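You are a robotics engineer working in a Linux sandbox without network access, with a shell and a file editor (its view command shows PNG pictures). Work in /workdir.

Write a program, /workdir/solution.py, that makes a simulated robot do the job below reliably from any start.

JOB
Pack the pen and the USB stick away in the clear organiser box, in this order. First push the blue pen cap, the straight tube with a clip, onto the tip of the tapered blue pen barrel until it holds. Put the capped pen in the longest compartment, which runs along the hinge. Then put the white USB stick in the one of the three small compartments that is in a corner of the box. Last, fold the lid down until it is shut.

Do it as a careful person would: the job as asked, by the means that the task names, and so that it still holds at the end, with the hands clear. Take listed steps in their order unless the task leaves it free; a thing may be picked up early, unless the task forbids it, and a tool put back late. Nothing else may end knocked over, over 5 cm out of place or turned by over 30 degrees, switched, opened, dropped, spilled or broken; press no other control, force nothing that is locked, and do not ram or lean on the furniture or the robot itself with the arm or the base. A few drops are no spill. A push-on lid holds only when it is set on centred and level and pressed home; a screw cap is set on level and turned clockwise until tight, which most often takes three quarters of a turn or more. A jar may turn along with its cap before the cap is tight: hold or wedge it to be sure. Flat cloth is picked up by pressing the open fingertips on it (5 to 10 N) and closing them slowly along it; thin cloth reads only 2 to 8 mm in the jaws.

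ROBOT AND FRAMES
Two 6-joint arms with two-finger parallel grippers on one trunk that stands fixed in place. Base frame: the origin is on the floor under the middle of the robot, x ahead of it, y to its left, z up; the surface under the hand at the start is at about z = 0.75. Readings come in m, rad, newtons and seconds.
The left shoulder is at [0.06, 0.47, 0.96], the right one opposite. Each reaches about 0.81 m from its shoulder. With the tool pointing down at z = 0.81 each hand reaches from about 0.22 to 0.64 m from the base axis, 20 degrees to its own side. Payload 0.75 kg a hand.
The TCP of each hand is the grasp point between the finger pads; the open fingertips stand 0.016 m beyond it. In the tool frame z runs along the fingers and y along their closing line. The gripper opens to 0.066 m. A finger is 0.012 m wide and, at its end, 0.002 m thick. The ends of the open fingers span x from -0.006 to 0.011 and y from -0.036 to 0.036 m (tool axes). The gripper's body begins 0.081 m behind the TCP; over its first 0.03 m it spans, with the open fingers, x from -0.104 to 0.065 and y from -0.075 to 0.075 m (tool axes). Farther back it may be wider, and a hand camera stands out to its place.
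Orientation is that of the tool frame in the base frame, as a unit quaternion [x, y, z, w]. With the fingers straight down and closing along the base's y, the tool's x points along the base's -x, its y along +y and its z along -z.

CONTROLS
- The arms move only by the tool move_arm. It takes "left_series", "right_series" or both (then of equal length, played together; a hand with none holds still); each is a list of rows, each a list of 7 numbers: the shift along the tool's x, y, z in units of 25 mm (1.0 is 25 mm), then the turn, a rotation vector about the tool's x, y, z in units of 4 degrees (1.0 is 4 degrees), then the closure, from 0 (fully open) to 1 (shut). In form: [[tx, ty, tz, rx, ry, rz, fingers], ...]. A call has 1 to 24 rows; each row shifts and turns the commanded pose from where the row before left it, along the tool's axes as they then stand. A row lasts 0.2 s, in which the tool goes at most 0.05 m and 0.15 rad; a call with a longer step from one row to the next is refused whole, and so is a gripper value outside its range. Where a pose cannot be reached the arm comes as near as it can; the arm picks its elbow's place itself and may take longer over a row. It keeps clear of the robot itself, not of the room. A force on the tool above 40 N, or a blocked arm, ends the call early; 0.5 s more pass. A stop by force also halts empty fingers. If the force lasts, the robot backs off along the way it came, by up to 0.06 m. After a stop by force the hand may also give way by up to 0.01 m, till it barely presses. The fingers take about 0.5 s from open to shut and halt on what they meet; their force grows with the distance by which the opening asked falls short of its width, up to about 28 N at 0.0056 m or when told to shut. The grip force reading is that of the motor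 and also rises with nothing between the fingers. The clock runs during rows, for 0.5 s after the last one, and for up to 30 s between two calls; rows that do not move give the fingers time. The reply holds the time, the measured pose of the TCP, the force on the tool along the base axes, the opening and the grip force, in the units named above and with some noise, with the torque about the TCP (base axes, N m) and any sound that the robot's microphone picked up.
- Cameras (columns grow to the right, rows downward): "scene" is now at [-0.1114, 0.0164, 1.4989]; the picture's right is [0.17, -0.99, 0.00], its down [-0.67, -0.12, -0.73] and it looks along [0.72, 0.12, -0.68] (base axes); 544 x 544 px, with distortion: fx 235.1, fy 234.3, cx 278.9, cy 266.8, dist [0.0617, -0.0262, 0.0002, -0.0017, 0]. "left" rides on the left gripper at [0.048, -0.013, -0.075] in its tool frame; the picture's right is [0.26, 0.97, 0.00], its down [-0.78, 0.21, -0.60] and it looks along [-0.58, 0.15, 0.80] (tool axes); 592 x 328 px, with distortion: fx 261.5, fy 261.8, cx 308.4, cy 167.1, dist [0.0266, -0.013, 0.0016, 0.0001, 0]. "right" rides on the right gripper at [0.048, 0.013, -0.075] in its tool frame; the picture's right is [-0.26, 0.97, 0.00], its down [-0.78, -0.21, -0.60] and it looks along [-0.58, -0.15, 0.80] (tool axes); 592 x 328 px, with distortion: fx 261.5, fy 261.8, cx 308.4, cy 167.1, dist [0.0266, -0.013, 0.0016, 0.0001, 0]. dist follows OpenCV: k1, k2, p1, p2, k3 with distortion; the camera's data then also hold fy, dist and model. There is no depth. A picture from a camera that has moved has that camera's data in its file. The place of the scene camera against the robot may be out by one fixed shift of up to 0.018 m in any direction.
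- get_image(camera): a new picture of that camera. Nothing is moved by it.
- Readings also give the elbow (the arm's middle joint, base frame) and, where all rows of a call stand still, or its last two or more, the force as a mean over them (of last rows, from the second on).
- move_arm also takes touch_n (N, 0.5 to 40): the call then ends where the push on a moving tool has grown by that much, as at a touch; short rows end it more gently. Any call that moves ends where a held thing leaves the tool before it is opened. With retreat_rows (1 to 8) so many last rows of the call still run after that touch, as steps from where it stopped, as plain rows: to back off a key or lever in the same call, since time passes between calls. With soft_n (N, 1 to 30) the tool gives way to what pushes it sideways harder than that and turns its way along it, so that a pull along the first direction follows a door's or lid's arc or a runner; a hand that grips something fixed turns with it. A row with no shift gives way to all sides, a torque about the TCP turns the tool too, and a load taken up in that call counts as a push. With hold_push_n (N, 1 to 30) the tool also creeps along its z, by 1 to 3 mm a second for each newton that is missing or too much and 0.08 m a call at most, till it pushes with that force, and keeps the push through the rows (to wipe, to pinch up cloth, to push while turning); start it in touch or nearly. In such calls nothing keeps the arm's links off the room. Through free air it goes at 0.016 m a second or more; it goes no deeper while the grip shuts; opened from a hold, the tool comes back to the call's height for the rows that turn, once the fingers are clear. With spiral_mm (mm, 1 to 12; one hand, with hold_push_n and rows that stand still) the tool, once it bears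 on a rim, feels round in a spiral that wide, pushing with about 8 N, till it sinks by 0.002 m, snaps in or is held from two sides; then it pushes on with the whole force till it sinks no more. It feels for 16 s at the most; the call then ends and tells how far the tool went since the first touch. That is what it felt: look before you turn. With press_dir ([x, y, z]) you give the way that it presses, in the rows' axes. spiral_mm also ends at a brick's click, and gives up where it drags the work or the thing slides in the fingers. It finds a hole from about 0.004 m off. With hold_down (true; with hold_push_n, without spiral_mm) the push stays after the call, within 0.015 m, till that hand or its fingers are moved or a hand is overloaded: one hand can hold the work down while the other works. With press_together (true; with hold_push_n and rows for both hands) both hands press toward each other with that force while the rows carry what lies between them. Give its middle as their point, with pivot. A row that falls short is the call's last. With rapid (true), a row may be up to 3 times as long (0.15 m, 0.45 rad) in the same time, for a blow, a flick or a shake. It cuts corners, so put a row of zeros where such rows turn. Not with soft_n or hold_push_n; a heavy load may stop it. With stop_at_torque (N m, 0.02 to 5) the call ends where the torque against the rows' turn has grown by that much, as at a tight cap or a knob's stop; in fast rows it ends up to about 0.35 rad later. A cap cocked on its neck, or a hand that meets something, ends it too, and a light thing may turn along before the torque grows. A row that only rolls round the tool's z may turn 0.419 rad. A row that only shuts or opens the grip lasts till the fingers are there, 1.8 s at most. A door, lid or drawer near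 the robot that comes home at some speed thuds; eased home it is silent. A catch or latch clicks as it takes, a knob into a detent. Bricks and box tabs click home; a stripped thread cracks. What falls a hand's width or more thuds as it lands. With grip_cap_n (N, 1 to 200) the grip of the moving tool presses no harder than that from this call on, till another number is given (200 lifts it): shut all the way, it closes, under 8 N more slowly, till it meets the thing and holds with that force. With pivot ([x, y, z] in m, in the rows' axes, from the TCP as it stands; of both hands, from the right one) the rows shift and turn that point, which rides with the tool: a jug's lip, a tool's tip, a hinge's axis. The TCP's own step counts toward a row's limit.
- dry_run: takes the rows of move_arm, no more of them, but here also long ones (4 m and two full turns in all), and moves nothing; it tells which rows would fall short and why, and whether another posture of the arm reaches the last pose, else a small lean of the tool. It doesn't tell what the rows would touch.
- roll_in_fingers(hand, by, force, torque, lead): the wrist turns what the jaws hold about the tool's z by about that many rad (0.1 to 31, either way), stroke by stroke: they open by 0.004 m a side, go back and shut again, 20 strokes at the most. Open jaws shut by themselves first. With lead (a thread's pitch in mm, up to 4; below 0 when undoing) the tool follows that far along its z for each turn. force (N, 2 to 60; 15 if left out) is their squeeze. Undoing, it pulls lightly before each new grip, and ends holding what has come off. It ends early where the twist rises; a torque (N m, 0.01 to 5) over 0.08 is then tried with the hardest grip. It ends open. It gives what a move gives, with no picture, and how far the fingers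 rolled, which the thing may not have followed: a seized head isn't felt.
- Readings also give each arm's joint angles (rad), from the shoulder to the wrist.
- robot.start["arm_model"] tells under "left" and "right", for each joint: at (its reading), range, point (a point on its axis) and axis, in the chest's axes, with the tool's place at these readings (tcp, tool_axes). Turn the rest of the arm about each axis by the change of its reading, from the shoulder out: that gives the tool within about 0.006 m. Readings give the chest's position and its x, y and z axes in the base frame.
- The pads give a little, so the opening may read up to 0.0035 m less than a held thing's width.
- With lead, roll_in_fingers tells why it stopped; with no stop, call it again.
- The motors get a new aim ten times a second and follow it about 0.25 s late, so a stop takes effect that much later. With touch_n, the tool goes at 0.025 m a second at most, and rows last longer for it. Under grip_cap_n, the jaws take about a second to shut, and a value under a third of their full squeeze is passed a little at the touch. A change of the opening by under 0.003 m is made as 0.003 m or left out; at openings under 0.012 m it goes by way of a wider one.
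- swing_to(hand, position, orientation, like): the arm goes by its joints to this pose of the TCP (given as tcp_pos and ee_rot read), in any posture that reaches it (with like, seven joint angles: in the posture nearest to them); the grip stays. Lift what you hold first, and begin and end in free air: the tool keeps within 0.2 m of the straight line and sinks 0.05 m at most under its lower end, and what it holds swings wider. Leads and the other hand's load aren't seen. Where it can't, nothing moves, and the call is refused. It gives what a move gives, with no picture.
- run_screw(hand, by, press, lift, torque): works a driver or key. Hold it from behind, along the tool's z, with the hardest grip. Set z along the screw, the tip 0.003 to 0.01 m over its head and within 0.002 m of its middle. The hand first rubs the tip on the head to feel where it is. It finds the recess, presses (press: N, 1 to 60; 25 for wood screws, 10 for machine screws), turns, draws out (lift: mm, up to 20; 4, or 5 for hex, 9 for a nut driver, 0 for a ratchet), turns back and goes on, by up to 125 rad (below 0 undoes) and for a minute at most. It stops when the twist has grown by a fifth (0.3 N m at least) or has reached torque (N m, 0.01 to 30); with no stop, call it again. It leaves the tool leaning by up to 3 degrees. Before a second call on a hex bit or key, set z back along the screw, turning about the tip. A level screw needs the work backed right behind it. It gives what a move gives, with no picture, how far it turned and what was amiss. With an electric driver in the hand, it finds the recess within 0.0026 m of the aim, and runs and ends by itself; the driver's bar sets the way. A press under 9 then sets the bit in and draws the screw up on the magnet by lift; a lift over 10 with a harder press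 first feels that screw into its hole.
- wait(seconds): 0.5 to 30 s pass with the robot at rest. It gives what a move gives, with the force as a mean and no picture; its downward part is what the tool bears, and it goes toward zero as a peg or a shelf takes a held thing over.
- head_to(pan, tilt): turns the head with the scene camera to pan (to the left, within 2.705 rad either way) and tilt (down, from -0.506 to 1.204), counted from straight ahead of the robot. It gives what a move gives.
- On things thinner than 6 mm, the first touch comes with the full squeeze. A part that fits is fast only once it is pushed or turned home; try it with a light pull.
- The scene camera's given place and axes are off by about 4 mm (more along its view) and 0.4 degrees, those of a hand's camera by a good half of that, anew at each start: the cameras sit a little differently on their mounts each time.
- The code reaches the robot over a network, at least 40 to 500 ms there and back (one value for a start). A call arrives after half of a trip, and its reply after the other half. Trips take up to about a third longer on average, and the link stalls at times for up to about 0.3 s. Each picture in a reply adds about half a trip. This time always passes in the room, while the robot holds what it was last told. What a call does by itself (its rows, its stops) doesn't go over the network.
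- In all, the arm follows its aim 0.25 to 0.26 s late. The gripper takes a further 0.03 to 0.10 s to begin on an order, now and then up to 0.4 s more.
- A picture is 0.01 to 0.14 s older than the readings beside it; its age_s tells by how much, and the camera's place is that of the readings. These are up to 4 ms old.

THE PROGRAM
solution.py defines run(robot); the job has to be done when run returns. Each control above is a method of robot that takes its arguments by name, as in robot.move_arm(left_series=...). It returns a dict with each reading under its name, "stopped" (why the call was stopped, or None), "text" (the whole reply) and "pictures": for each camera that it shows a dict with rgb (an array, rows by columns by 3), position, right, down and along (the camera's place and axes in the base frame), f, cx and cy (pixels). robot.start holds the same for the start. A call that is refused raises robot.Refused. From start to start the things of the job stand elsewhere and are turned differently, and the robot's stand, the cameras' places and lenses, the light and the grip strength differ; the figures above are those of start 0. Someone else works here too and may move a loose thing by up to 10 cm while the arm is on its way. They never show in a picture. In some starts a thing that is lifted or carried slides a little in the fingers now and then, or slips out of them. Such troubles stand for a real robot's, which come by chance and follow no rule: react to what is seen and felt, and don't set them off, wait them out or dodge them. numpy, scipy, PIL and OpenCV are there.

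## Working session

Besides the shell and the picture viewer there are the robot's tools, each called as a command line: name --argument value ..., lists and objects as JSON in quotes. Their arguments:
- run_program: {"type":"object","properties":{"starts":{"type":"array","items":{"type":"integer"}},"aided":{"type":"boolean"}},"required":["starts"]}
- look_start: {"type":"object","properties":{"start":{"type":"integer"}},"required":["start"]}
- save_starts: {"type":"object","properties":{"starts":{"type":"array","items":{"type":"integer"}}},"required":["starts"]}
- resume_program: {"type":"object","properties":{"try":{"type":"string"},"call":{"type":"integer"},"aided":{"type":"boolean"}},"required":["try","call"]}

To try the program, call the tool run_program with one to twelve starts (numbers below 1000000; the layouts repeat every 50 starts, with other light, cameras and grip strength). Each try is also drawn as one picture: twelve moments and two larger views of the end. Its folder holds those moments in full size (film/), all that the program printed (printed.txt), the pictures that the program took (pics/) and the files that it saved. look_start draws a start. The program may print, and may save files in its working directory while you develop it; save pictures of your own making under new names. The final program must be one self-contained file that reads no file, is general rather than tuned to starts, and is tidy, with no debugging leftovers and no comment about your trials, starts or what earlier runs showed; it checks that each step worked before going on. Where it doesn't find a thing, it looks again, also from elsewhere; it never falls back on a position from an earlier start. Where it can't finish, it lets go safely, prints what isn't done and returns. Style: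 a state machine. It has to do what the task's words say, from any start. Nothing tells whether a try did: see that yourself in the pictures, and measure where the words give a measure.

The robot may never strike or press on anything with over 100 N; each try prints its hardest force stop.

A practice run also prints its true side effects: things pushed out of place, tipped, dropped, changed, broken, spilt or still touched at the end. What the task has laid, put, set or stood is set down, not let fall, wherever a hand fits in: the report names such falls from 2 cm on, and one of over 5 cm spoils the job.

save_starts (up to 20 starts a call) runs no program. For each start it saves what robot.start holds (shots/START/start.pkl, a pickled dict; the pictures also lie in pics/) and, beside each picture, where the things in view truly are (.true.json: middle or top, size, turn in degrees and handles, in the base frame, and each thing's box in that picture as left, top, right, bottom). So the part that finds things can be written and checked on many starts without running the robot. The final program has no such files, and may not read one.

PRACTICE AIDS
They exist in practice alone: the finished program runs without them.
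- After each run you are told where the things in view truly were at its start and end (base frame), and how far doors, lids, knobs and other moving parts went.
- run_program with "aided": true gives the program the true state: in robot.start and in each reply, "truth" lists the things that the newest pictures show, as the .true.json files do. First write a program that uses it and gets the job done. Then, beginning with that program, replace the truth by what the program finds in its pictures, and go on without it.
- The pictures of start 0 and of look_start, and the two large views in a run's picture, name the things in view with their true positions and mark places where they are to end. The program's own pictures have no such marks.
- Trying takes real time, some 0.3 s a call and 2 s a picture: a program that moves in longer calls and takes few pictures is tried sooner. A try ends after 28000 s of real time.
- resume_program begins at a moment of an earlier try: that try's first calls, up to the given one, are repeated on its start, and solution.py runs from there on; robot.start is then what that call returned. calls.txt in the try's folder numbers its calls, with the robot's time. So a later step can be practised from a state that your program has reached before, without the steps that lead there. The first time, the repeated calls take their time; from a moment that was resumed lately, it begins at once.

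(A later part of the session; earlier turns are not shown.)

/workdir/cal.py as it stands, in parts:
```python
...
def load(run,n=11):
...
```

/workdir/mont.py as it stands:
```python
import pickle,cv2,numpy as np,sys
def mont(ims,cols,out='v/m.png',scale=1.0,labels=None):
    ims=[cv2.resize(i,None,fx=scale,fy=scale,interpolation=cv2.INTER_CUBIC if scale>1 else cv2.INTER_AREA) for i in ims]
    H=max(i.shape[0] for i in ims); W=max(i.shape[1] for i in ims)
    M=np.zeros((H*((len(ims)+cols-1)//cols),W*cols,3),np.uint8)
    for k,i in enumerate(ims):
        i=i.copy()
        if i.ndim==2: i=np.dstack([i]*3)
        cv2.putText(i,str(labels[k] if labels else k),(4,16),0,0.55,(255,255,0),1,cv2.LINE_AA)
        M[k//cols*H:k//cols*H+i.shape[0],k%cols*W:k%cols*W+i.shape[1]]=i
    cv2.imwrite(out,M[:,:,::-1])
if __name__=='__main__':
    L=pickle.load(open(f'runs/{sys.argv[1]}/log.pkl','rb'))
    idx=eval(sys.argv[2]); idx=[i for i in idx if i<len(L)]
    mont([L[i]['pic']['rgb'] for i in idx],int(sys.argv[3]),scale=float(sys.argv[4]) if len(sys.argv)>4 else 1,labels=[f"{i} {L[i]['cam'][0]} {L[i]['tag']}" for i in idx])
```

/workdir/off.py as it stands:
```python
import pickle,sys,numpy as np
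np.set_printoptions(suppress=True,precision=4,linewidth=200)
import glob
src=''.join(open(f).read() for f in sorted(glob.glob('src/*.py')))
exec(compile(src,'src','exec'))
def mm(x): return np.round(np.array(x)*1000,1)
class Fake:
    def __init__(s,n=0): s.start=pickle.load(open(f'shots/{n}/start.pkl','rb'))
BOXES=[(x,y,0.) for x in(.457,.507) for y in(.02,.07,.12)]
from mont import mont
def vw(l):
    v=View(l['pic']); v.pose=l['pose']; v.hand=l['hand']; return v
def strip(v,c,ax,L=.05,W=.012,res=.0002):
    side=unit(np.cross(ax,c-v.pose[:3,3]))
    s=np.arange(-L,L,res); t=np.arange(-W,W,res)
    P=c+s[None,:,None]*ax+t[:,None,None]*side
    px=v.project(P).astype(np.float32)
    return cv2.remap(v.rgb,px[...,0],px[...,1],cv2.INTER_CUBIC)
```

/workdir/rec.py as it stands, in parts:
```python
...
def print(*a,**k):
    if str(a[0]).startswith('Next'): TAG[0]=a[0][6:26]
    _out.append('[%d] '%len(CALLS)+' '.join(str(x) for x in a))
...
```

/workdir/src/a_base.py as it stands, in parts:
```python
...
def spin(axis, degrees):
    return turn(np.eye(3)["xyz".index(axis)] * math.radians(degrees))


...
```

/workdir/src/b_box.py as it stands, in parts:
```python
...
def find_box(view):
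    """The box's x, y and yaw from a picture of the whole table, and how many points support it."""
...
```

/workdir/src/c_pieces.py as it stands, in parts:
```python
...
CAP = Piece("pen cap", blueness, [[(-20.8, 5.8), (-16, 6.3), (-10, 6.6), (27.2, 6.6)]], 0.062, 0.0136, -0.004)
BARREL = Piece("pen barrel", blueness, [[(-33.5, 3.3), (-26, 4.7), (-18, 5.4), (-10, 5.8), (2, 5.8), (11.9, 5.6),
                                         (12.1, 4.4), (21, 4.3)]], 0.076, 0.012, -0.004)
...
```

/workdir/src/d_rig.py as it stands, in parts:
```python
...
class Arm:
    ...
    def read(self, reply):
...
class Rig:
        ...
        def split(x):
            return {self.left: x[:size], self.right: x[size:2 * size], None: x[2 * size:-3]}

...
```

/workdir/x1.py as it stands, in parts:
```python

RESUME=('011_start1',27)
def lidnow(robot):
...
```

```bash
cd /workdir; cat > sh.py <<'E'
import sys,pickle
run=sys.argv[1]; a=int(sys.argv[2]) if len(sys.argv)>2 else 0; b=int(sys.argv[3]) if len(sys.argv)>3 else 10**6
L=pickle.load(open(f'runs/{run}/log.pkl','rb'))
rows=[(l['call'],0,f"<{i}{l['cam'][0]}>") for i,l in enumerate(L)]; c=0
for line in open(f'runs/{run}/out.txt'):
    if line.startswith('['):
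        try: c=int(line[1:line.index(']')])
        except: pass
    if 'stops so far' not in line: rows.append((c,1,line.replace('DBG ','').replace('np.float64','').replace('array','').replace('  ',' ').replace('  ',' ')))
for c,k,t in sorted(rows,key=lambda r:r[:2]):
    if a<=c<=b: print(t,end='')
E
python3 sh.py 014_start2; python3 sh.py 014_start3 27 225
```

```text
[0] Next: measure the box.
<0s><1l><2l><3l><4l><5l><6r><7r><8r><9r><10r>[27] cal [ 0.4613 0.0681 -0.0032] [119, 145, 137, 142, 129, 169, 146, 142, 133, 117, 149]
[27] cal [ 0.4613 0.068 -0.0031] [117, 145, 137, 142, 129, 169, 146, 142, 133, 118, 151]
[27] cal [ 0.4613 0.068 -0.0033] [118, 145, 136, 142, 129, 169, 146, 142, 133, 118, 153]
[27] lid (88, (0.8943368304872857))
[27] Next: pick up the cap.
<11s>[28] box [0.0001 0.0003 0.0016] 116
[28] hints [(([0.272, 0.149]), 0.5), (([ 0.303, -0.002]), 0.9)]
<12l>[30] patch [0.299 0.0024 0.757 ] 0.0534 0.008 2.12
[30] patch [0.2675 0.1496 0.757 ] 0.048 0.0128 0.08
[30] lying [0.2643 0.1496 0.7568] -0.0997213830634968
<13l>[32] again [(([-0.003 , -0.0002, 0.0002]), 0.12), (([ 0.0219, -0.1452, 0.0002]), 2.43)]
[38] on [-0.1 -0.5 0.3 5.7 -3. -1.2]
[39] opening 0.0132 25.2
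[40] Next: pick up the barrel.
<14s>[42] box [-0.0001 0.0002 0.0031] 116
[42] hints [(([ 0.303, -0.002]), 0.9), (([0.309, 0.339]), 3.7), (([0.311, 0.391]), 3.8), (([0.44 , 0.543]), 2.2), (([0.368, 0.393]), 10.0)]
<15r>[44] patch [ 0.2984 -0.0003 0.757 ] 0.054 0.01 0.14
[44] lying [ 0.2922 -0.0002 0.756 ] 179.62244275439807
<16r>[46] again [(([ 0.0036, -0.0006, 0.001 ]), 0.11)]
[53] on [ 0.3 -0.1 2.7 -4.3 1.6 1.6]
[54] opening 0.0109 25.1
[55] Next: push the cap onto the barrel.
[55] mouth [0.265 0.04 0.82 ]
<17l>[58] grips [-0.3 0.2 -0.3 2.7 7.5 -4.5 0. 0. 0. ] [51]
<18r>[59] grips [ -3.7 -0.1 2.2 1.3 -49.9 0.5 0. 0. 0. ] [63]
<19l><20r>[65] grips [-0.1 -0.1 -0.4 2.2 -6.8 0.9 0.4 0.1 -0.5 0.1 10.9 1.8 -4.7 -7.3 -1.8] [50, 28, 26, 56]
<21l>[71] grips [ 0.1 -0. 0.1 2.9 6.1 -0.6 0. 0. 0. ] [49]
<22r>[72] grips [ -0.5 -0.2 1. 2.2 -18.6 -4.2 0. 0. 0. ] [60]
<23l><24r>[77] grips [-0.1 -0. -0.2 2.3 -3.9 0.4 0.5 0.2 -1.3 -0.1 21.3 0.5 -4.8 -7. -1.4] [47, 27, 27, 55]
<25l>[85] grips [ 0. 0. 0.1 3.1 -4.1 -1.1 0. 0. 0. ] [49]
<26r>[86] grips [ -0.3 -0.2 0.6 1.9 -10.4 -1.8 0. 0. 0. ] [59]
[87] in 0.008 [([ 0.1, 1.2, -1.2, 5. , 3.1, 5.6]), ([-0.4, 0.9, -1.6, 0.9, 2.5, -7.9])]
[88] in 0.02 [([-0.4, -0.7, 0.6, 3.2, 5.1, -3.3]), ([ 3.9, -1.3, -0.6, 1.7, 6.6, -14.8])]
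<27l><28r>[90] grips [-0.3 0. 0.4 2.8 -5.1 2.4 0.7 0.2 -1.5 -0.8 26.1 -0.3 -4.5 -5.2 -1.6] [50, 25, 16, 52]
[90] tip [0.0146 0.001 0.0009]
[92] press 4 0.0008490546632082263 [-7.2 9.9 -6.2] [ 8.4 4.5 -7.7]
[93] press 6 0.000981295554944639 [-5.2 2.7 -4.6] [ 3.8 -4.2 -0.8]
[94] press 8 0.0011195167289418384 [-1.1 -8.7 -4.4] [ 2.2 -6.2 5.1]
[95] press 10 0.0010470319911978776 [-6.6 1.6 -6.7] [ 5.7 -8. 5.6]
[96] press 12 0.0013155753469983877 [-10.1 3.7 -5.4] [11.8 -2.1 -0.9]
[97] press 14 0.001260207576669059 [-10.9 1.2 -6. ] [13.5 2.1 -9. ]
[98] TEXT heard: snap
[98] press 16 0.002325951171230911 [-12. 0.2 0.9] [14.6 -3.4 0.2]
[99] plans [(15.533925427496957), (14.482137839236849)]
[101] Next: put the pen in the long compartment.
<29s>[103] box [ 0.0001 -0.0003 0.0037] 115
[103] stow right 14.485471254398934 0.005756484001753908
<30r>[106] grips [ 0.2 -0. -2.8 -0.5 99. 0.4 0. 0. 0. ] [78]
[106] stow right 21.875131890482706 0.00502447128551868
<31r>[108] grips [ 0.2 0.1 -0.6 -0.9 6.6 1.2 0. 0. 0. ] [83]
[117] down [-0.3 0.1 1.7 -1.1 -0.2 -1.2] [-16.3 -19.2 4.1]
<32r><33r>[123] stowed [ 0.5329 -0.025 0.757 ] 0.09683867073113862 0.011769678284457371 0.08079047220816193
<34s>[125] Next: pick up the USB stick.
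<35s>[126] box [-0.0004 0.0002 0.0035] 109
[126] hints [(([ 0.287, -0.176]), 0.3), (([0.513, 0.542]), 1.6), (([0.581, 0.542]), 2.5)]
<36r>[128] patch [ 0.283 -0.1731 0.757 ] 0.0493 0.0218 0.28
[128] lying [ 0.2787 -0.1758 0.7555] -148.56459215537316
<37r>[132] again [(([-0.0013, -0.0003, 0.0015]), 0.07)]
[140] on [-0.1 0.5 1.6 1.2 6.1 -2.3]
[141] opening 0.023 25.3
[142] Next: put the USB stick in the corner compartment.
<38s>[143] box [0.0001 0.  0.0034] 109
[143] stow right 19.0233988267417 0.004885980572436576
<39r>[147] grips [-10.6 1.1 -3.3 0. 1.5 -34.2 0. 0. 0. ] [25]
[147] stow right 19.960927037414635 0.004696010960211311
<40r>[149] grips [-0.6 0. 0.3 -1.6 6.6 -5.6 0. 0. 0. ] [28]
[153] down [ 1.7 1.7 4.8 5.9 -5.6 4.9] [-6.6 -9. 6.2]
<41r><42r><43s>[161] Next: shut the lid.
<44s>[162] box [0.0008 0.0021 0.0024] 88
<45l><46l><47s>[170] fold [-1.2 -0.7 -8.3 14.4 17.8 7.2] [ 16.8 -14.9 0.7]
<48l><49s>[173] fold [-1. 0.4 -5.8 14.2 14.8 1.4] [ 13.2 -13.3 -1.1]
<50l><51s>[176] fold [ 0.6 1. -3.4 4.6 6.9 6.1] [ 9.4 -12.3 -3.5]
<52l><53s>[179] fold [-0.1 -1.1 -0.1 -1. 6.1 1.5] [ 2.5 -0.3 4.4]
<54l><55s>[182] fold [-0. -1.6 -0.5 -8.2 -0.2 -5.7] [ 2.2 -1.2 4.7]
<56l><57s>[185] fold [-1. -1.5 -0.1 -5.9 4.2 -5.5] [ 2.2 -2. 4.8]
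<58l><59s>[189] TEXT heard: thud
<60l><61l>[198] on lid [ 0.6 -0.3 1.1 0.8 -1.5 -1. ] [-4.3 2.7 12.7]
[199] on lid [ 0.8 -0.2 1. 0.8 -1.5 -1. ] [ 2.6 -2.3 20.7]
<62l><63s>[203] lid (20, (0.4964585340156658))
[203] Done: the capped pen and the USB stick are in their compartments and the lid is shut.
[27] cal [ 0.4608 0.0673 -0.0071] [96, 135, 169, 128, 165, 134, 101, 130, 172]
[27] cal [ 0.4605 0.0664 -0.0069] [96, 135, 115, 168, 126, 165, 135, 101, 130, 105, 171]
[27] cal [ 0.4605 0.0663 -0.0071] [97, 134, 115, 168, 128, 165, 135, 101, 130, 105, 171]
[27] lid (88, (0.9031586556045059))
[27] Next: pick up the cap.
<11s>[28] box [0.0001 0.0002 0.0044] 92
[28] hints [(([0.271, 0.146]), 0.5), (([ 0.301, -0.004]), 0.8), (([0.548, 0.545]), 1.3), (([0.623, 0.531]), 3.5)]
<12l>[30] patch [0.2971 0.0005 0.757 ] 0.054 0.009 1.83
[30] patch [0.2665 0.1494 0.757 ] 0.0481 0.0127 0.13
[30] lying [0.2633 0.1494 0.7568] -0.5990729441353826
<13l>[32] again [(([-0.0018, 0.0003, 0.0002]), 0.31), (([ 0.0178, -0.1458, 0.0002]), 3.99)]
[40] on [-0.7 1.1 -0. -0.2 -2. 4.9]
[41] opening 0.0131 33.3
[42] Next: pick up the barrel.
<14s>[44] box [-0.0006 0.0005 0.0093] 90
[44] hints [(([ 0.301, -0.004]), 0.7), (([0.234, 0.404]), 1.8), (([0.425, 0.542]), 1.6), (([0.225, 0.375]), 4.1), (([0.32 , 0.324]), 4.5), (([0.436, 0.516]), 2.8), (([0.425, 0.447]), 6.0)]
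<15r>[46] patch [ 0.2975 -0.003 0.757 ] 0.0528 0.0101 0.28
[46] lying [ 0.2913 -0.0029 0.756 ] 179.51595125465107
<16r>[48] again [(([ 0.0012, -0.0002, 0.001 ]), 0.21)]
[57] on [-0.4 -0.4 0.6 -5.4 3.1 1. ]
[58] opening 0.0109 33.1
[59] Next: push the cap onto the barrel.
[59] mouth [0.265 0.04 0.82 ]
<17l>[62] grips [ -0.7 0.4 -1.1 3.4 -11. -4.1 0. 0. 0. ] [51]
<18r>[63] grips [ -3. 0. 6.6 1.8 -90.9 -13.1 0. 0. 0. ] [61]
<19l><20r>[68] grips [-0.1 0.1 -0.1 2.7 0.8 -2.8 0.9 0.4 -2.4 0.2 51.4 0.6 -1.4 -3.3 2.3] [52, 26, 27, 55]
<21l>[76] grips [-0.1 0.1 0.3 2.9 -8.4 -3.4 0. 0. 0. ] [50]
<22r>[77] grips [ -0.8 -0.4 1.7 3.9 -39.2 -4. 0. 0. 0. ] [61]
<23l><24r>[81] grips [-0. -0. -0.3 2.5 1.5 -0.1 0.7 0.4 -1.7 0.7 37.5 0.2 -1.2 -3.4 1.8] [50, 27, 27, 57]
<25l>[88] grips [ 0.1 -0. 0.1 2.8 -0.5 -0.5 0. 0. 0. ] [49]
<26r>[89] grips [ -1. -0.4 2.2 3.5 -46.4 -1.8 0. 0. 0. ] [59]
<27l><28r>[95] grips [ 0. -0. -0. 2.6 5.9 0.8 0.9 0.4 -2.2 0.5 45.7 0.2 -1.5 -3.6 2.1] [50, 28, 27, 55]
<29l>[103] grips [ 0.1 -0. -0.1 2.6 0.6 -0.9 0. 0. 0. ] [50]
<30r>[104] grips [ -1. -0.3 2.1 3.1 -43.3 -0.3 0. 0. 0. ] [62]
[106] in 0.008 [([ 1.1, -1. , 1. , -8.8, -3. , 1.2]), ([ 4.5, -4.4, -5.8, -12. , 1.5, -14.3])]
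[107] in 0.02 [([-2.5, 0. , -0.5, 0.9, 11.8, 11.8]), ([ 4.5, -3.4, -4.7, -6.7, 5.6, -10. ])]
[108] Setback: the tip caught on the cap's mouth.
[113] Next: push the cap onto the barrel.
[113] mouth [0.265 0. 0.82 ]
<31l>[116] grips [ -0.5 0.2 1.1 3.3 123.4 -5.8 0. 0. 0. ] [46]
<32r>[117] grips [-0. -0.1 0.9 4.1 9.8 -5.6 0. 0. 0. ] [56]
<33l><34r>[122] grips [ 0.2 -0.5 -0.3 8.4 19. 17.3 1. 0.5 -3.2 -0.5 63.7 4.9 -2.4 -4.2 1.2] [46, 29, 27, 56]
<35l>[128] grips [ 0.2 -0. -0.2 5.1 -6.1 2.7 0. 0. 0. ] [44]
<36r>[129] grips [ -1.2 -0.5 3.4 2.7 -72.3 1.3 0. 0. 0. ] [58]
<37l><38r>[135] grips [-0.1 -0.1 -0.1 6.6 3.9 2.6 1. 0.5 -3.2 0. 66. 3.1 -2.6 -4. 1.5] [43, 30, 26, 54]
<39l>[143] grips [ 0.1 0. 0.2 5. -4.3 1.9 0. 0. 0. ] [44]
<40r>[144] grips [ -1.1 -0.4 2.6 3. -54.1 -1.4 0. 0. 0. ] [60]
<41l><42r>[152] grips [ 0. -0.1 -0.3 3.4 6.2 -0.8 0.8 0.5 -2.4 -0.1 51.8 1.8 -2.4 -3.7 1.6] [48, 31, 28, 51]
<43l>[160] grips [ 0.2 -0.1 -0.2 3.8 0.3 0.6 0. 0. 0. ] [44]
<44r>[161] grips [ -0.8 -0.5 1.9 3.1 -41.4 0.4 0. 0. 0. ] [61]
[163] in 0.008 [([ 0.5, 0.7, -0.1, 0.4, -1.2, -3.4]), ([ 3.4, 1.1, 3.3, 4.4, -0.5, -9.2])]
[164] in 0.02 [([-1. , 1.4, -1. , 8.5, 2.3, 3.4]), ([ 2.9, 1.5, 5.6, 15.3, -1.2, -13. ])]
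<45l><46r>[166] grips [-0.4 0. 0.6 4.9 -4.1 1.6 0.5 0.3 -2.1 -1.2 72.7 1.6 -1.9 -3.7 2.5] [38, 19, 21, 56]
[166] tip [ 0.0163 -0.0084 0.0082]
[167] Setback: the tip missed the cap's mouth.
[172] Next: push the cap onto the barrel.
[172] mouth [0.265 0.04 0.82 ]
<47l>[175] grips [ 0.3 -0.1 -0.4 4.1 3.4 -1.2 0. 0. 0. ] [45]
<48r>[176] grips [ -0.4 -0.3 1.9 2.6 -37.3 -0.6 0. 0. 0. ] [60]
<49l><50r>[181] grips [-0. -0.2 -0.1 4.9 7. 7.1 0.9 0.3 -2.2 -0.6 39.6 3. -2.2 -3.6 2.6] [46, 28, 26, 56]
<51l>[185] grips [ 0.7 -0.2 -0.7 2.5 9.2 0.3 0. 0. 0. ] [46]
<52r>[186] grips [ -1.1 -0.3 2.6 2.8 -49.6 -2.6 0. 0. 0. ] [63]
<53l><54r>[191] grips [-0.4 0. 0.4 3.8 -2.9 1. 1. 0.3 -2.7 0. 51.9 2.5 -1.9 -3.6 2.7] [42, 26, 26, 54]
<55l>[199] grips [ 0.4 -0. -0.4 2.1 1.8 -1.7 0. 0. 0. ] [48]
<56r>[200] grips [ -1.2 -0.3 2.9 2.7 -56.2 -3.2 0. 0. 0. ] [60]
<57l><58r>[209] grips [-0.5 0. 0.5 3.5 -6.9 2.2 1.1 0.4 -2.9 -0.4 55.7 2.3 -2. -3.9 2.4] [44, 27, 26, 53]
<59l>[217] grips [ 0.7 -0.2 -0.6 1.4 10.9 0.4 0. 0. 0. ] [49]
<60r>[218] grips [ -1.3 -0.4 2.9 2.8 -56.2 -1.8 0. 0. 0. ] [61]
[220] in 0.008 [([ 0.9, 0.9, 0.1, 4.3, 1.2, 10.4]), ([ 4.5, -0.8, 0.5, -4.5, -4. , -0.9])]
[221] in 0.02 [([-3.2, 0.4, -0.3, 5.2, 21.6, 8.8]), ([ 3.7, -1.3, 1.8, 1.7, 4. , -10.7])]
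[222] Setback: the tip caught on the cap's mouth.
```

```bash
cd /workdir; cat > t16.py <<'E'
from off import *
L=pickle.load(open(f'runs/{sys.argv[1]}/log.pkl','rb'))
for i,l in enumerate(L):
    if l['cam']=='scene' and i:
        p,s=find_box(vw(l)); print(i,l['call'],l['tag'],p,s)
E
python3 t16.py 014_start2; python3 mont.py 014_start2 "[37,39,40,41,42,45,46,48,52,56,58,60,61,62]" 3
```

```text
11 28 pick up the cap. [ 0.4613  0.0682 -0.001 ] 116
14 42 pick up the barrel. [ 0.4611  0.0682 -0.0002] 115
29 103 put the pen in the l [ 0.4614  0.0677 -0.0008] 113
34 125 put the pen in the l [ 0.4613  0.0681 -0.0007] 121
35 126 pick up the USB stic [0.4609 0.0682 0.0004] 109
38 143 put the USB stick in [0.4614 0.068  0.0002] 108
43 161 put the USB stick in [0.4626 0.0704 0.0085] 93
44 162 shut the lid. [0.4632 0.0707 0.0074] 97
47 169 shut the lid. [ 0.4622  0.0706 -0.0015] 97
49 172 shut the lid. [ 0.4619  0.0702 -0.0043] 90
51 175 shut the lid. [ 0.4617  0.0705 -0.0004] 81
53 178 shut the lid. [ 0.4611  0.0704 -0.0063] 90
55 181 shut the lid. [0.4675 0.0761 0.0889] 80
57 184 shut the lid. [0.4638 0.0705 0.0173] 68
59 188 shut the lid. [0.4652 0.0733 0.0359] 62
63 203 shut the lid. [0.4585 0.0724 0.0294] 37
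```

View /workdir/v/m.png

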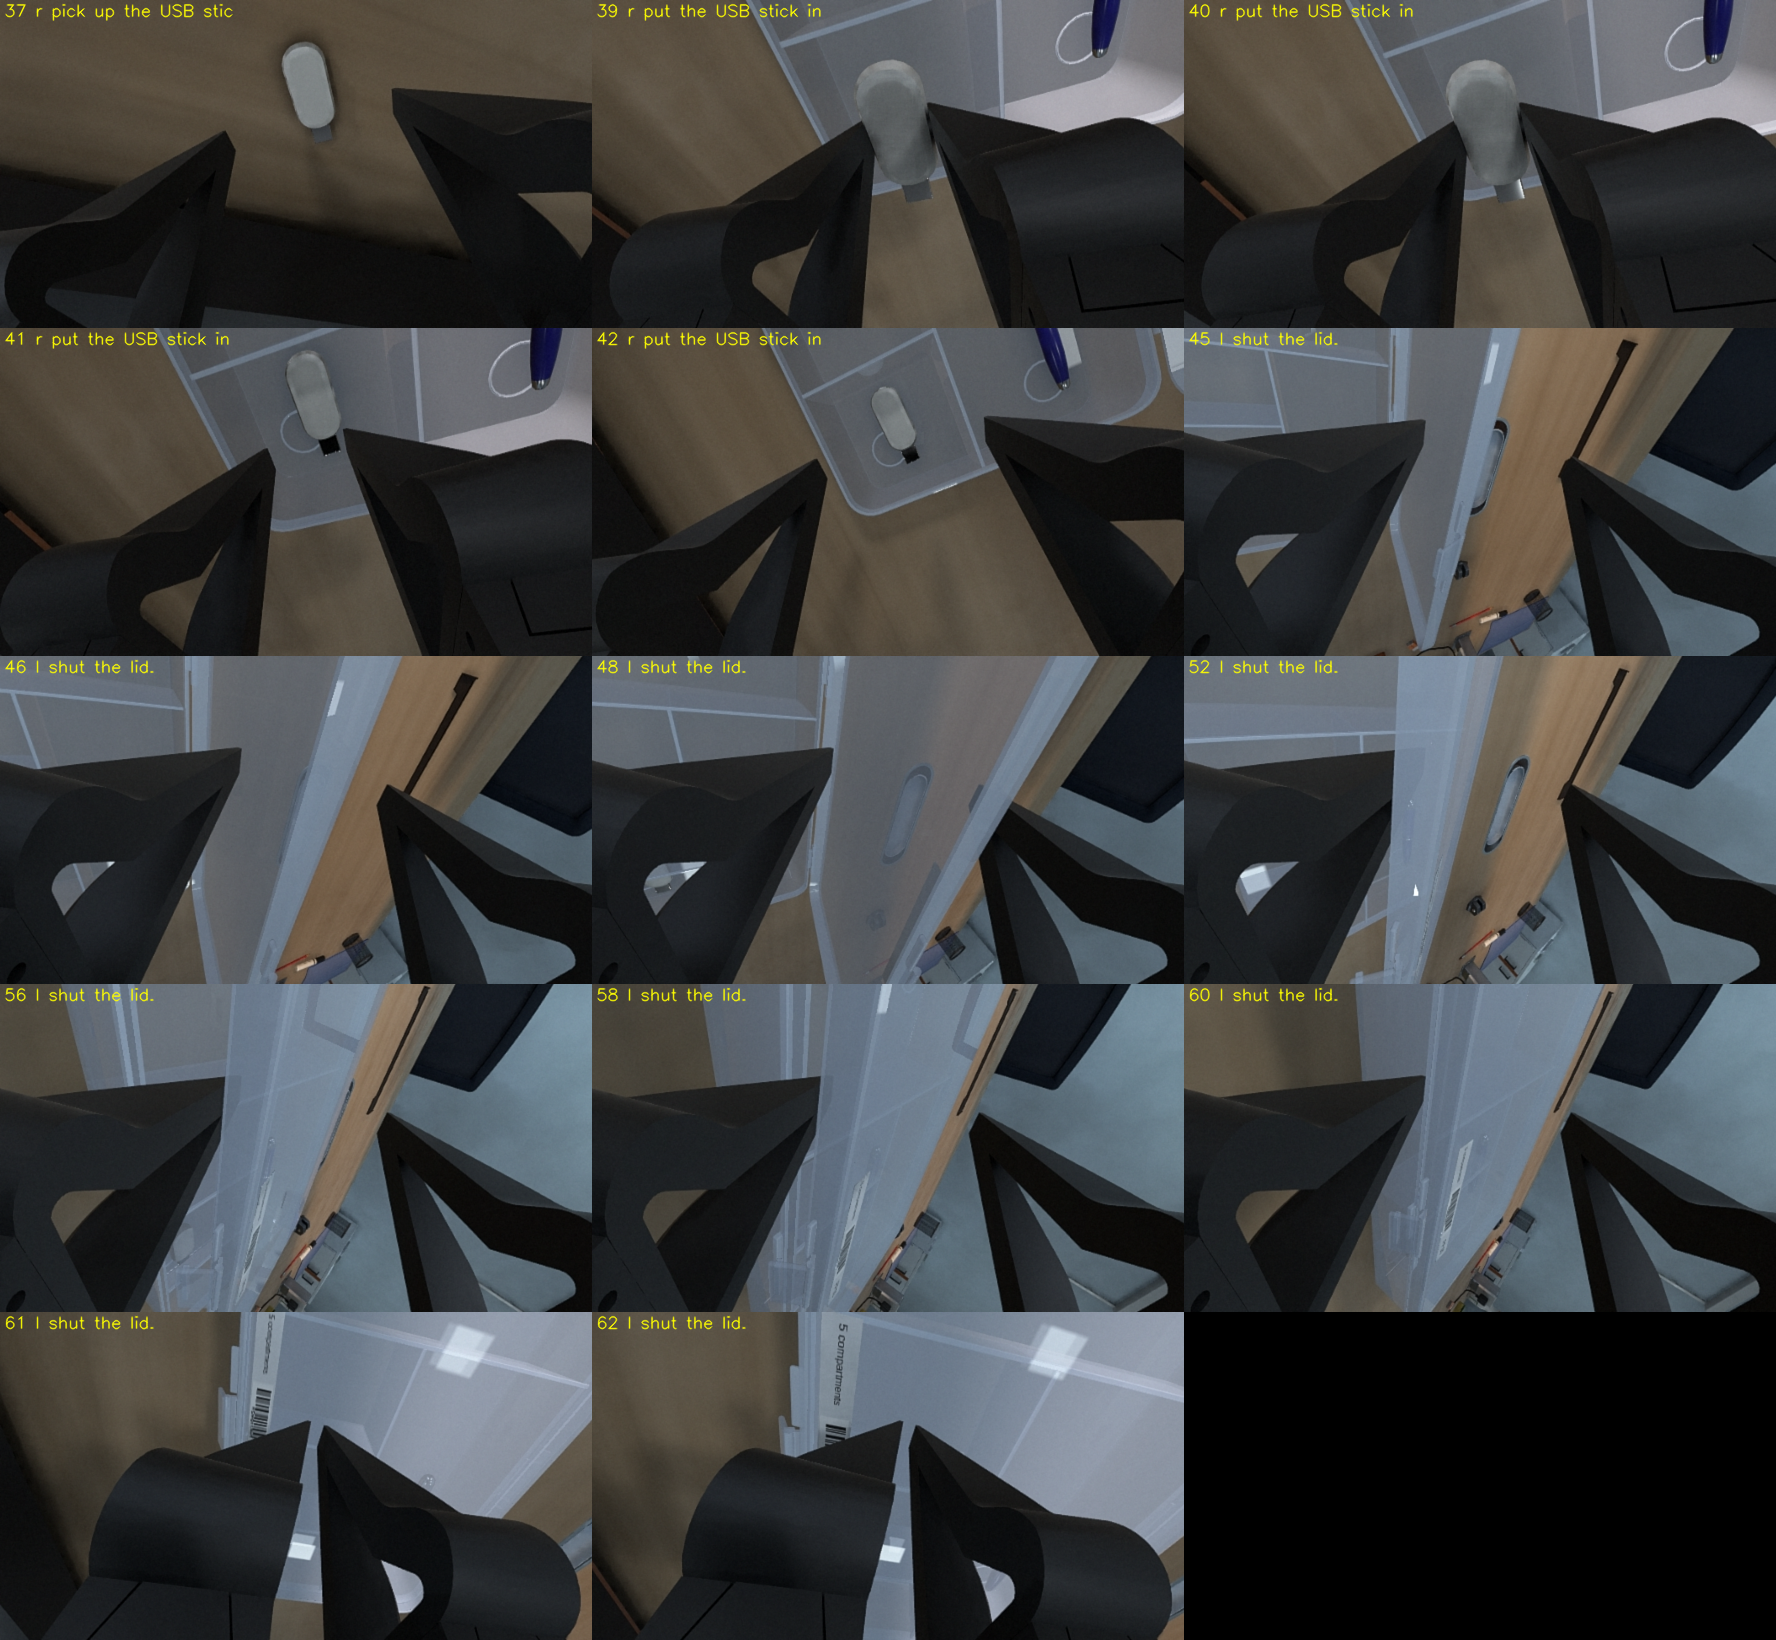

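```bash
cd /workdir; python3 sh.py 014_start4 27 235 | cut -c1-260
```

```text
[27] cal [0.4617 0.1222 0.0054] [135, 143, 114, 136, 163, 140, 114, 121, 128, 159]
[27] cal [0.4617 0.1223 0.0054] [130, 143, 123, 136, 163, 140, 116, 118, 128, 159]
[27] cal [0.4616 0.1223 0.0057] [133, 143, 118, 135, 160, 140, 113, 120, 128, 159]
[27] lid (88, (0.6368706526083514))
[27] Next: pick up the cap.
<11s>[28] box [ 0.0006 0.  -0.0014] 138
[28] hints [(([0.271, 0.2 ]), 0.6), (([0.302, 0.051]), 0.9)]
<12l>[30] patch [0.3003 0.0532 0.757 ] 0.054 0.0077 2.27
[30] patch [0.2679 0.2016 0.757 ] 0.0492 0.0126 0.27
[30] lying [0.2647 0.2015 0.7568] 0.6254137686809514
<13l>[32] again [(([-0.0029, -0.0005, 0.0002]), 0.34), (([ 0.0252, -0.1472, 0.0002]), 2.98)]
[37] on [ 0.5 -0.3 0.6 -4.4 -0.6 -2.8]
[38] opening 0.0131 33.1
[39] Next: pick up the barrel.
<14s>[41] box [ 0.0004 -0.0001 -0.0035] 137
[41] hints [(([0.302, 0.051]), 0.8), (([ 0.493, -0.54 ]), 4.6)]
<15r>[43] patch [0.3004 0.0519 0.757 ] 0.0546 0.0101 0.09
[43] lying [0.2942 0.0518 0.756 ] -179.69353923633437
<16r>[46] again [(([0.0024, 0.0001, 0.001 ]), 0.16)]
[51] on [-0.8 -0.2 0.3 -6.8 5.1 -0.4]
[52] opening 0.0108 33.0
[53] Next: push the cap onto the barrel.
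[53] mouth [0.265 0.04 0.82 ]
<17l>[56] grips [ 0.4 0.4 -0.2 4.4 29.6 4.1 0. 0. 0. ] [48]
<18r>[57] grips [ -3.3 -0.1 5.9 1.7 -95.5 -7.1 0. 0. 0. ] [57]
<19l><20r>[62] grips [ 0.2 -0.1 -0.1 5.5 15.4 4.3 0.9 0.2 -2.4 0.6 44.8 -0.1 -2.2 -7. 1.6] [44, 31, 27, 57]
<21l>[70] grips [ -0.3 -0. 0.4 4.7 -19.9 7.3 0. 0. 0. ] [45]
<22r>[71] grips [ -0.6 -0.2 1.2 2.2 -22.7 -1.2 0. 0. 0. ] [60]
<23l><24r>[76] grips [ 0.2 0.1 -0.3 4.2 15.7 -3.5 0.5 0.2 -0.4 -0.1 21.7 2.4 -2.6 -7.3 1.5] [47, 30, 26, 55]
<25l>[84] grips [ -0.3 0. 0.5 4.9 -15.9 2. 0. 0. 0. ] [44]
<26r>[85] grips [ -0.8 -0.2 1.9 2.8 -32.6 -2.1 0. 0. 0. ] [61]
<27l><28r>[89] grips [ 0.2 0. -0.4 4.2 13.9 -4.2 0.7 0.2 -1.9 -0.3 34.1 3. -2.2 -7.6 1.4] [49, 30, 28, 58]
<29l>[97] grips [ -0.3 0. 0.4 4.7 -14.6 2.1 0. 0. 0. ] [44]
<30r>[98] grips [ -1. -0.3 2.7 2.4 -53. -1.4 0. 0. 0. ] [60]
[100] in 0.008 [([-0.2, 0.4, -0.4, 2.6, 15.7, 12.8]), ([ 3.8, -2.6, -1.6, -6.1, -3. , -3.8])]
[101] in 0.02 [([-2.7, 1.2, -1.9, 8.2, 13.8, 5. ]), ([ 6.4, 0.6, 4. , 5.4, -0.9, -12.5])]
[102] Setback: the tip caught on the cap's mouth.
[107] Next: push the cap onto the barrel.
[107] mouth [0.265 0.04 0.82 ]
<31l>[110] grips [ 3.3 0.1 -0. 3.6 46.1 -3.8 0. 0. 0. ] [50]
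<32r>[111] grips [-0.7 -0.1 1.5 2.9 37.8 -4.2 0. 0. 0. ] [57]
<33l><34r>[117] grips [ 0.5 -0.2 -0.3 6.5 39. 2.6 1. 0.4 -3.7 -0.9 70.1 3.9 -3.1 -8.9 1.7] [47, 35, 25, 58]
<35l>[123] grips [ -0.3 0. 0.3 5.9 -23.2 3.6 0. 0. 0. ] [49]
<36r>[124] grips [ -0.4 -0.2 1.1 2.1 -25.9 0.9 0. 0. 0. ] [63]
<37l><38r>[129] grips [ 0.2 -0.1 -0.2 4. 15.4 -1.1 0.6 0.2 -1.6 0.2 27.2 2.2 -3. -8.2 1.3] [48, 29, 24, 57]
<39l>[137] grips [ -0.2 -0. 0.1 5.3 -17.2 1.1 0. 0. 0. ] [49]
<40r>[138] grips [ -0.7 -0.2 1.8 1.7 -30. 0.6 0. 0. 0. ] [62]
<41l><42r>[142] grips [ 0.2 -0. -0.2 4.2 14.8 -2.1 0.7 0.2 -1.7 0.1 27.7 0.6 -2.6 -8.3 1.5] [49, 29, 22, 57]
<43l>[150] grips [ 1. 0.1 0.3 4.3 9.2 -1.1 0. 0. 0. ] [45]
<44r>[151] grips [ -0.9 -0.3 1.9 2.4 -29.9 0.3 0. 0. 0. ] [62]
[153] in 0.008 [([ 0.3, 1. , -2.1, 7.2, 6.4, 4. ]), ([ 4.6, -3.4, -2.5, -5.6, 3.5, -14.2])]
[154] in 0.02 [([-3.1, 1.4, -3.4, 5.4, 6.4, 4.2]), ([ 3.3, 1.9, 5. , 7.8, 7.5, -11.7])]
[155] Setback: the tip caught on the cap's mouth.
[160] Next: push the cap onto the barrel.
[160] mouth [0.265 0.04 0.82 ]
<45l>[163] grips [ 2. 0.2 -0. 2.6 -0.9 -6.3 0. 0. 0. ] [50]
<46r>[164] grips [-1. -0.2 2.2 2.3 27.3 -2.7 0. 0. 0. ] [58]
<47l><48r>[169] grips [ 0.3 0. -0.4 4.2 17.7 -3.1 -0.2 -0. 0.5 1.3 -5.1 -0.6 -2.1 -5.7 -0.1] [47, 26, 0, 57]
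<49l>[177] grips [-0.2 0.1 0.2 3.2 -9.3 -3.5 0. 0. 0. ] [47]
<50r>[178] grips [ 0.1 -0.1 -0.1 1.9 -1.6 -1.4 0. 0. 0. ] [62]
[179] in 0.008 [([-1.9, 0.5, -0.3, 1.5, 4.1, -3.2]), ([ 1. , -1. , -0.9, -1.5, 5.2, -9. ])]
[180] in 0.02 [([-0.6, 1.4, -0.2, 4.1, 8. , 10.1]), ([ 4.8, -1.1, 2.2, 1.8, 6.1, -12.9])]
[181] Setback: the tip caught on the cap's mouth.
[186] Next: push the cap onto the barrel.
[186] mouth [0.265 0.04 0.82 ]
<51l>[189] grips [ 1.9 0.1 -0.3 3.7 -6.8 -4.5 0. 0. 0. ] [49]
<52r>[190] grips [ 0.1 0.1 0.8 -0.5 23.3 -3.3 0. 0. 0. ] [57]
<53l><54r>[195] grips [ 0.2 -0.1 -0.3 4.7 19.2 -0. 1.5 0.5 -4.2 -1.4 54.3 3.6 -3.1 -8.9 2. ] [49, 31, 21, 53]
<55l>[203] grips [-0.1 0. 0. 4.7 -9.9 -1.1 0. 0. 0. ] [48]
<56r>[204] grips [-0.5 -0.2 1. 3.4 -2.2 6. 0. 0. 0. ] [62]
[205] in 0.008 [([-2.2, -1.5, 0.8, 2.2, 1.5, -7.2]), ([ 0.3, 0.6, -0.1, -2.5, 2.7, -1.5])]
[206] in 0.02 [([ 1.3, 0.5, -0.5, 3. , -0.9, 6. ]), ([ 2.8, -0.1, -0.3, -5.5, 3.7, -5.1])]
<57l><58r>[208] grips [ 0.3 -0.2 -0.4 2.2 25.5 -3. 0.3 0. 0.6 0.2 -22.3 -3.1 -1.9 -4. 2.3] [47, 24, 3, 49]
[208] tip [0.0184 0.0058 0.0008]
[210] press 4 -0.0011503309219811353 [-1.9 -3.9 -8.8] [ 12.5 9. -11.9]
[211] press 6 -0.0007010722633270239 [-2.6 -1.3 1. ] [ 8.4 1. -12. ]
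[212] press 8 -0.0007035809364026313 [-8.4 4.8 0.6] [ 8.1 -2.1 -1.3]
[213] press 10 -0.0005969331547378276 [-9.9 1.9 -0.1] [ 9.7 -4.3 -2.6]
[214] press 12 -0.00040283297920704064 [-13.4 2.8 5.4] [12.4 0.3 -4.5]
[215] press 14 -0.0002141971831829681 [-15.2 5.9 -1.7] [13.4 -1.9 -1.8]
[216] press 16 0.00029294227735282563 [-13.2 -4.3 0.2] [14.6 -3.3 -0.2]
[217] press 18 0.00029762997753246534 [-12.8 -1.8 1. ] [ 10.6 -10.7 5.2]
[218] press 20 0.0002792350323353454 [-20.9 6.8 0. ] [11.7 -8.1 6.2]
[219] press 22 0.0006119303908449503 [-19. 1.4 2.2] [21.6 -2.4 4.1]
[220] press 24 0.0006995785283306355 [-18.4 4.2 1.1] [20.1 -6.3 4.9]
[221] press 26 0.0020847417155158143 [-20.1 -1.7 0. ] [23.2 -5. -3.9]
[222] press 28 0.00451881859137257 [-21.5 -1.8 -0.5] [24.3 1. -3.5]
[223] press 30 0.005702524292864747 [-28.3 9.1 5.3] [28.6 0.5 -5.2]
[224] REFUSED move_arm row 1 steps farther than a row can; nothing moved
[225] Setback: the move was stopped: row 1 steps farther than a row can; nothing moved.
[228] STOPPED stopped in row 3 (right hand): the force on the tool passed its limit at 40 N (the readings are from after the stop); the commanded pose is now the measured one
[228] TEXT stopped in row 3 (right hand): the force on the tool passed its limit at 40 N (the readings are from after the stop); the commanded pose is now the measured one
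[230] STOPPED stopped in row 6 (right hand): the held thing left the tool; the commanded pose is now the measured one
[230] TEXT heard: thud
[230] TEXT stopped in row 6 (right hand): the held thing left the tool; the commanded pose is now the measured one
[232] Next: pick up the barrel.
```

View /workdir/runs/014_start4/film.png

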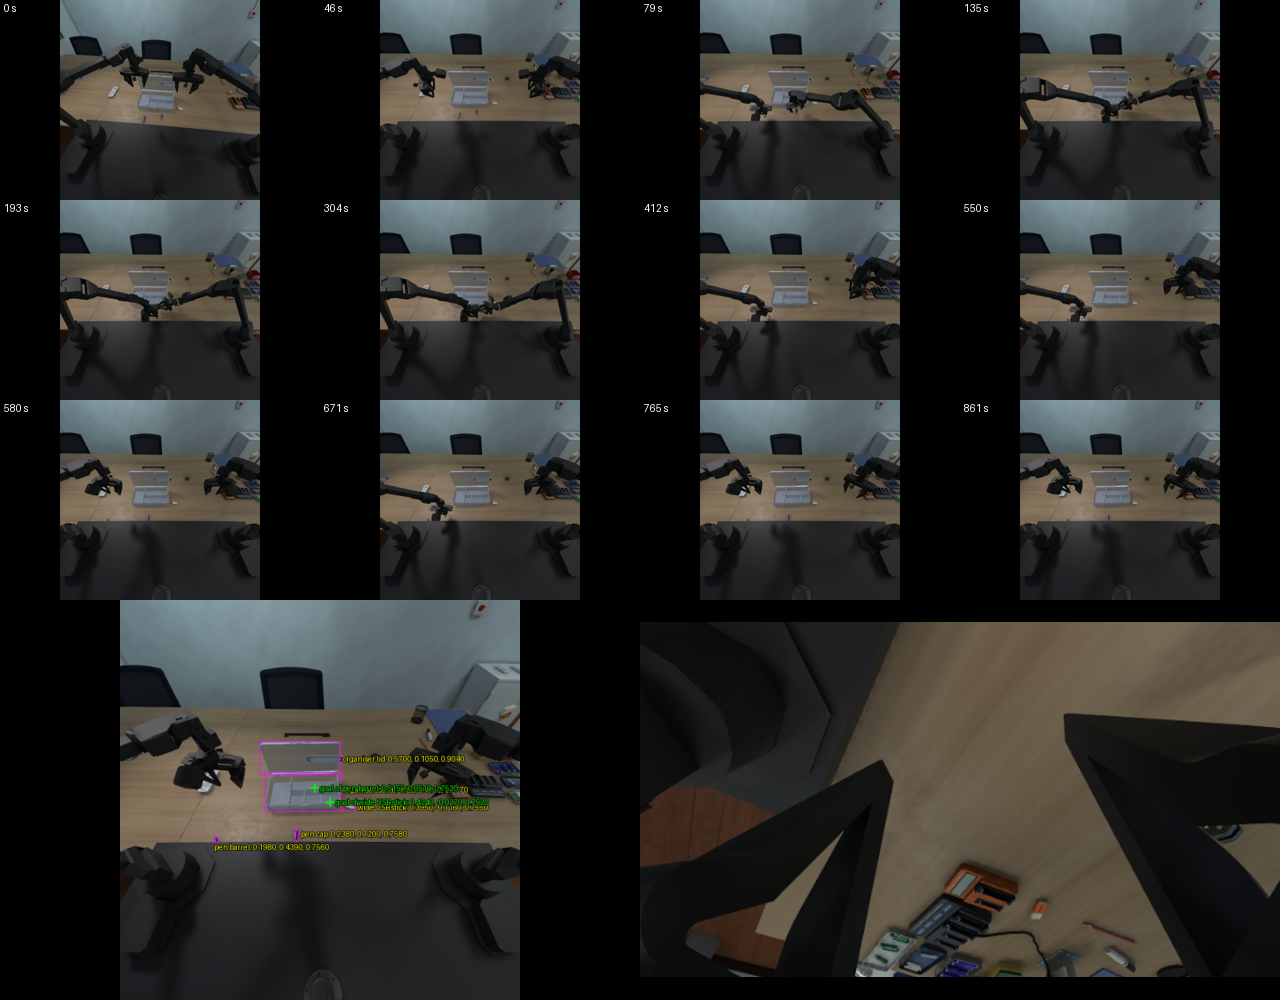

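```bash
cd /workdir; python3 - <<'E'
import pickle,numpy as np,cv2
from mont import mont
ims=[];lab=[]
for run,idx in(('014_start3',(18,19,20,21,22)),('014_start4',(18,19,20,21,22)),('014_start2',(18,19,20,27,28))):
    L=pickle.load(open(f'runs/{run}/log.pkl','rb'))
    for i in idx:
        im=L[i]['pic']['rgb'][:230,170:430]; ims.append(((im/255)**.7*255).astype(np.uint8)); lab.append(f'{run[-1]}:{i}')
mont(ims,5,scale=1.5,labels=lab)
E
```

```text
(no output)
```

View /workdir/v/m.png

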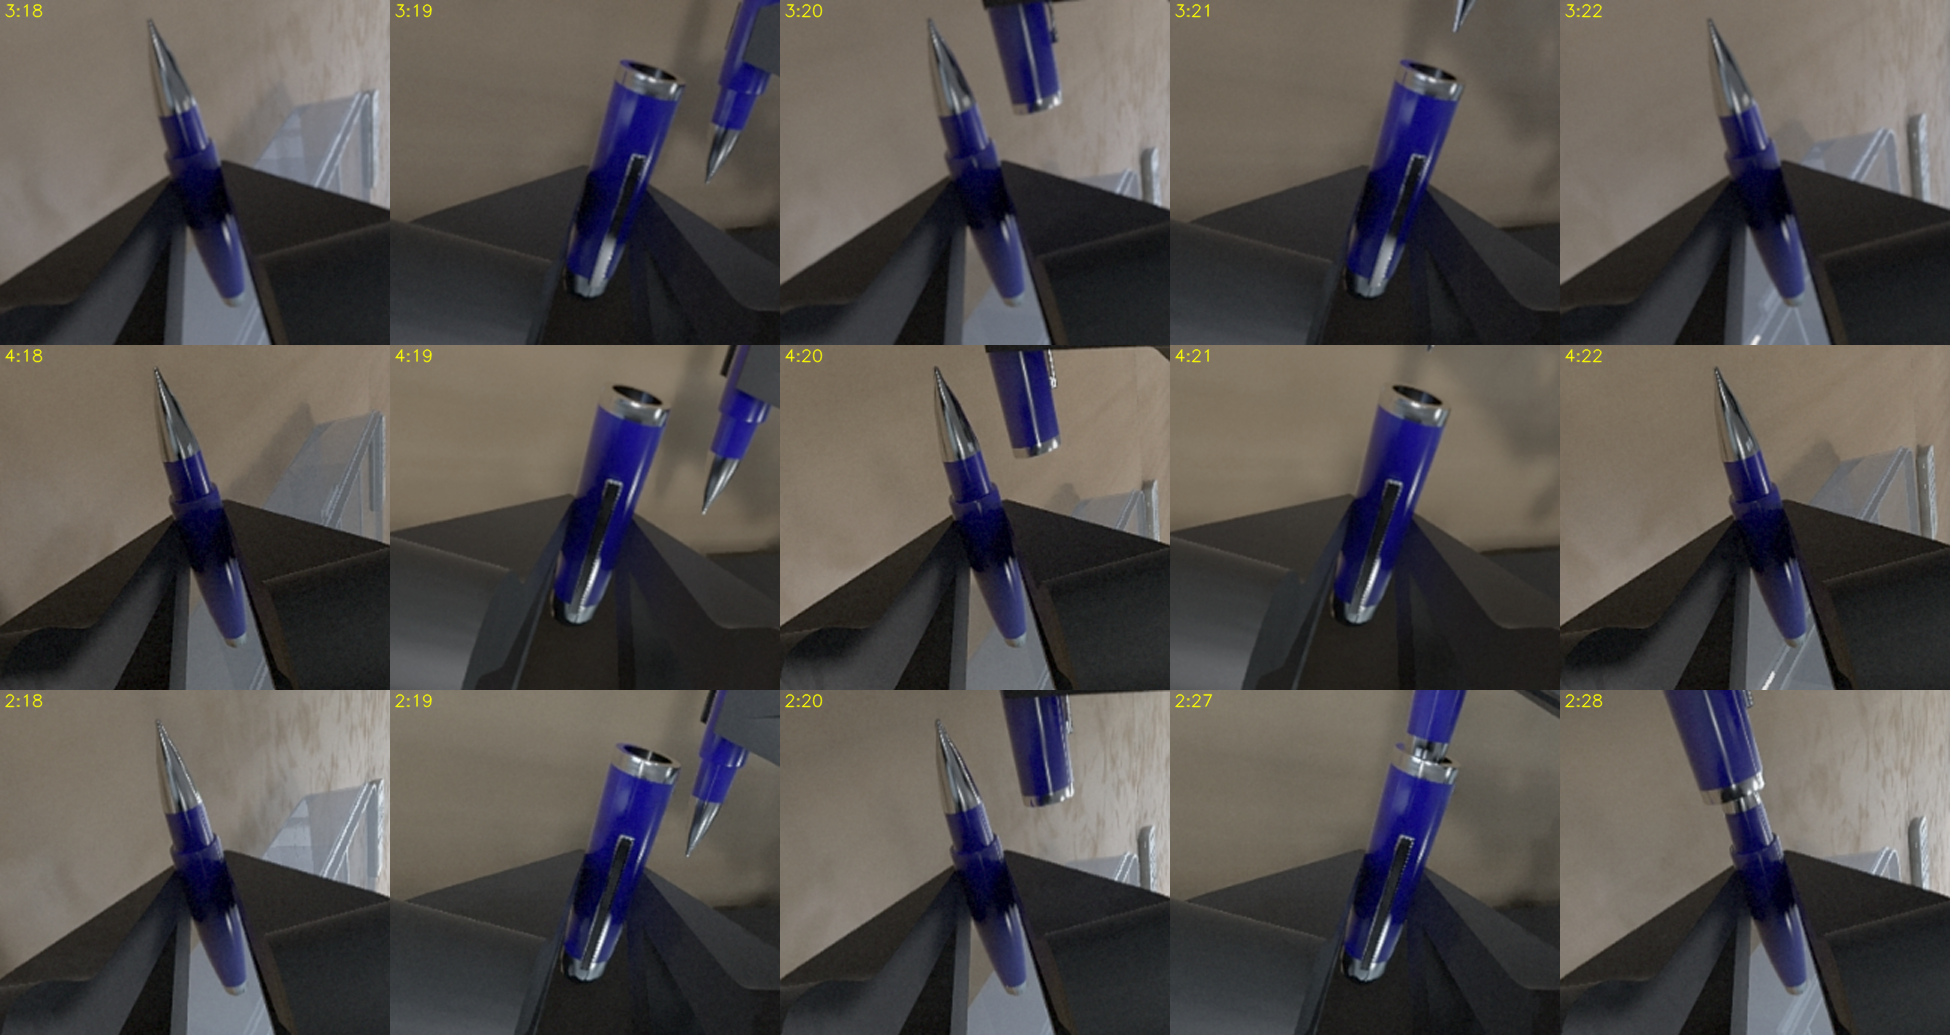

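```bash
cd /workdir; cat > t17.py <<'E'
from off import *
ims=[]
for run in('014_start2','014_start4','011_start1'):
    L=pickle.load(open(f'runs/{run}/log.pkl','rb')); out=open(f'runs/{run}/out.txt').read().split('\n')
    ly=[np.array(l.split('[')[2].replace(']',' ').split(),float) for l in out if 'lying' in l]
    for k,(i,P) in enumerate(((12,CAP),(15,BARREL))):
        v=vw(L[i]); c=ly[k][:3]; ax=spin('z',ly[k][3])[:,0]
        im=strip(v,c,ax,L=.045,W=.011,res=.0001); im=(np.clip(im/255,0,1)**.7*255).astype(np.uint8)
        for x in range(-40,41,5): cv2.line(im,(450+x*10,0),(450+x*10,12 if x%10 else 24),(255,255,0),1)
        for pr in P.profiles+([np.array([(21,4.3),(25,3.9),(30,2.8),(35,1.2),(38,.4)])/1000] if k else [np.array([(27.2,6.8),(31,6.8)])/1000]):
            for x,r in pr:
                for w in(-1,1): cv2.circle(im,(int(450+x*1e4),int(110+w*r*1e4)),2,(0,255,0),-1)
        ims.append(im)
mont(ims,2)
E
python3 t17.py
```

```text
(no output)
```

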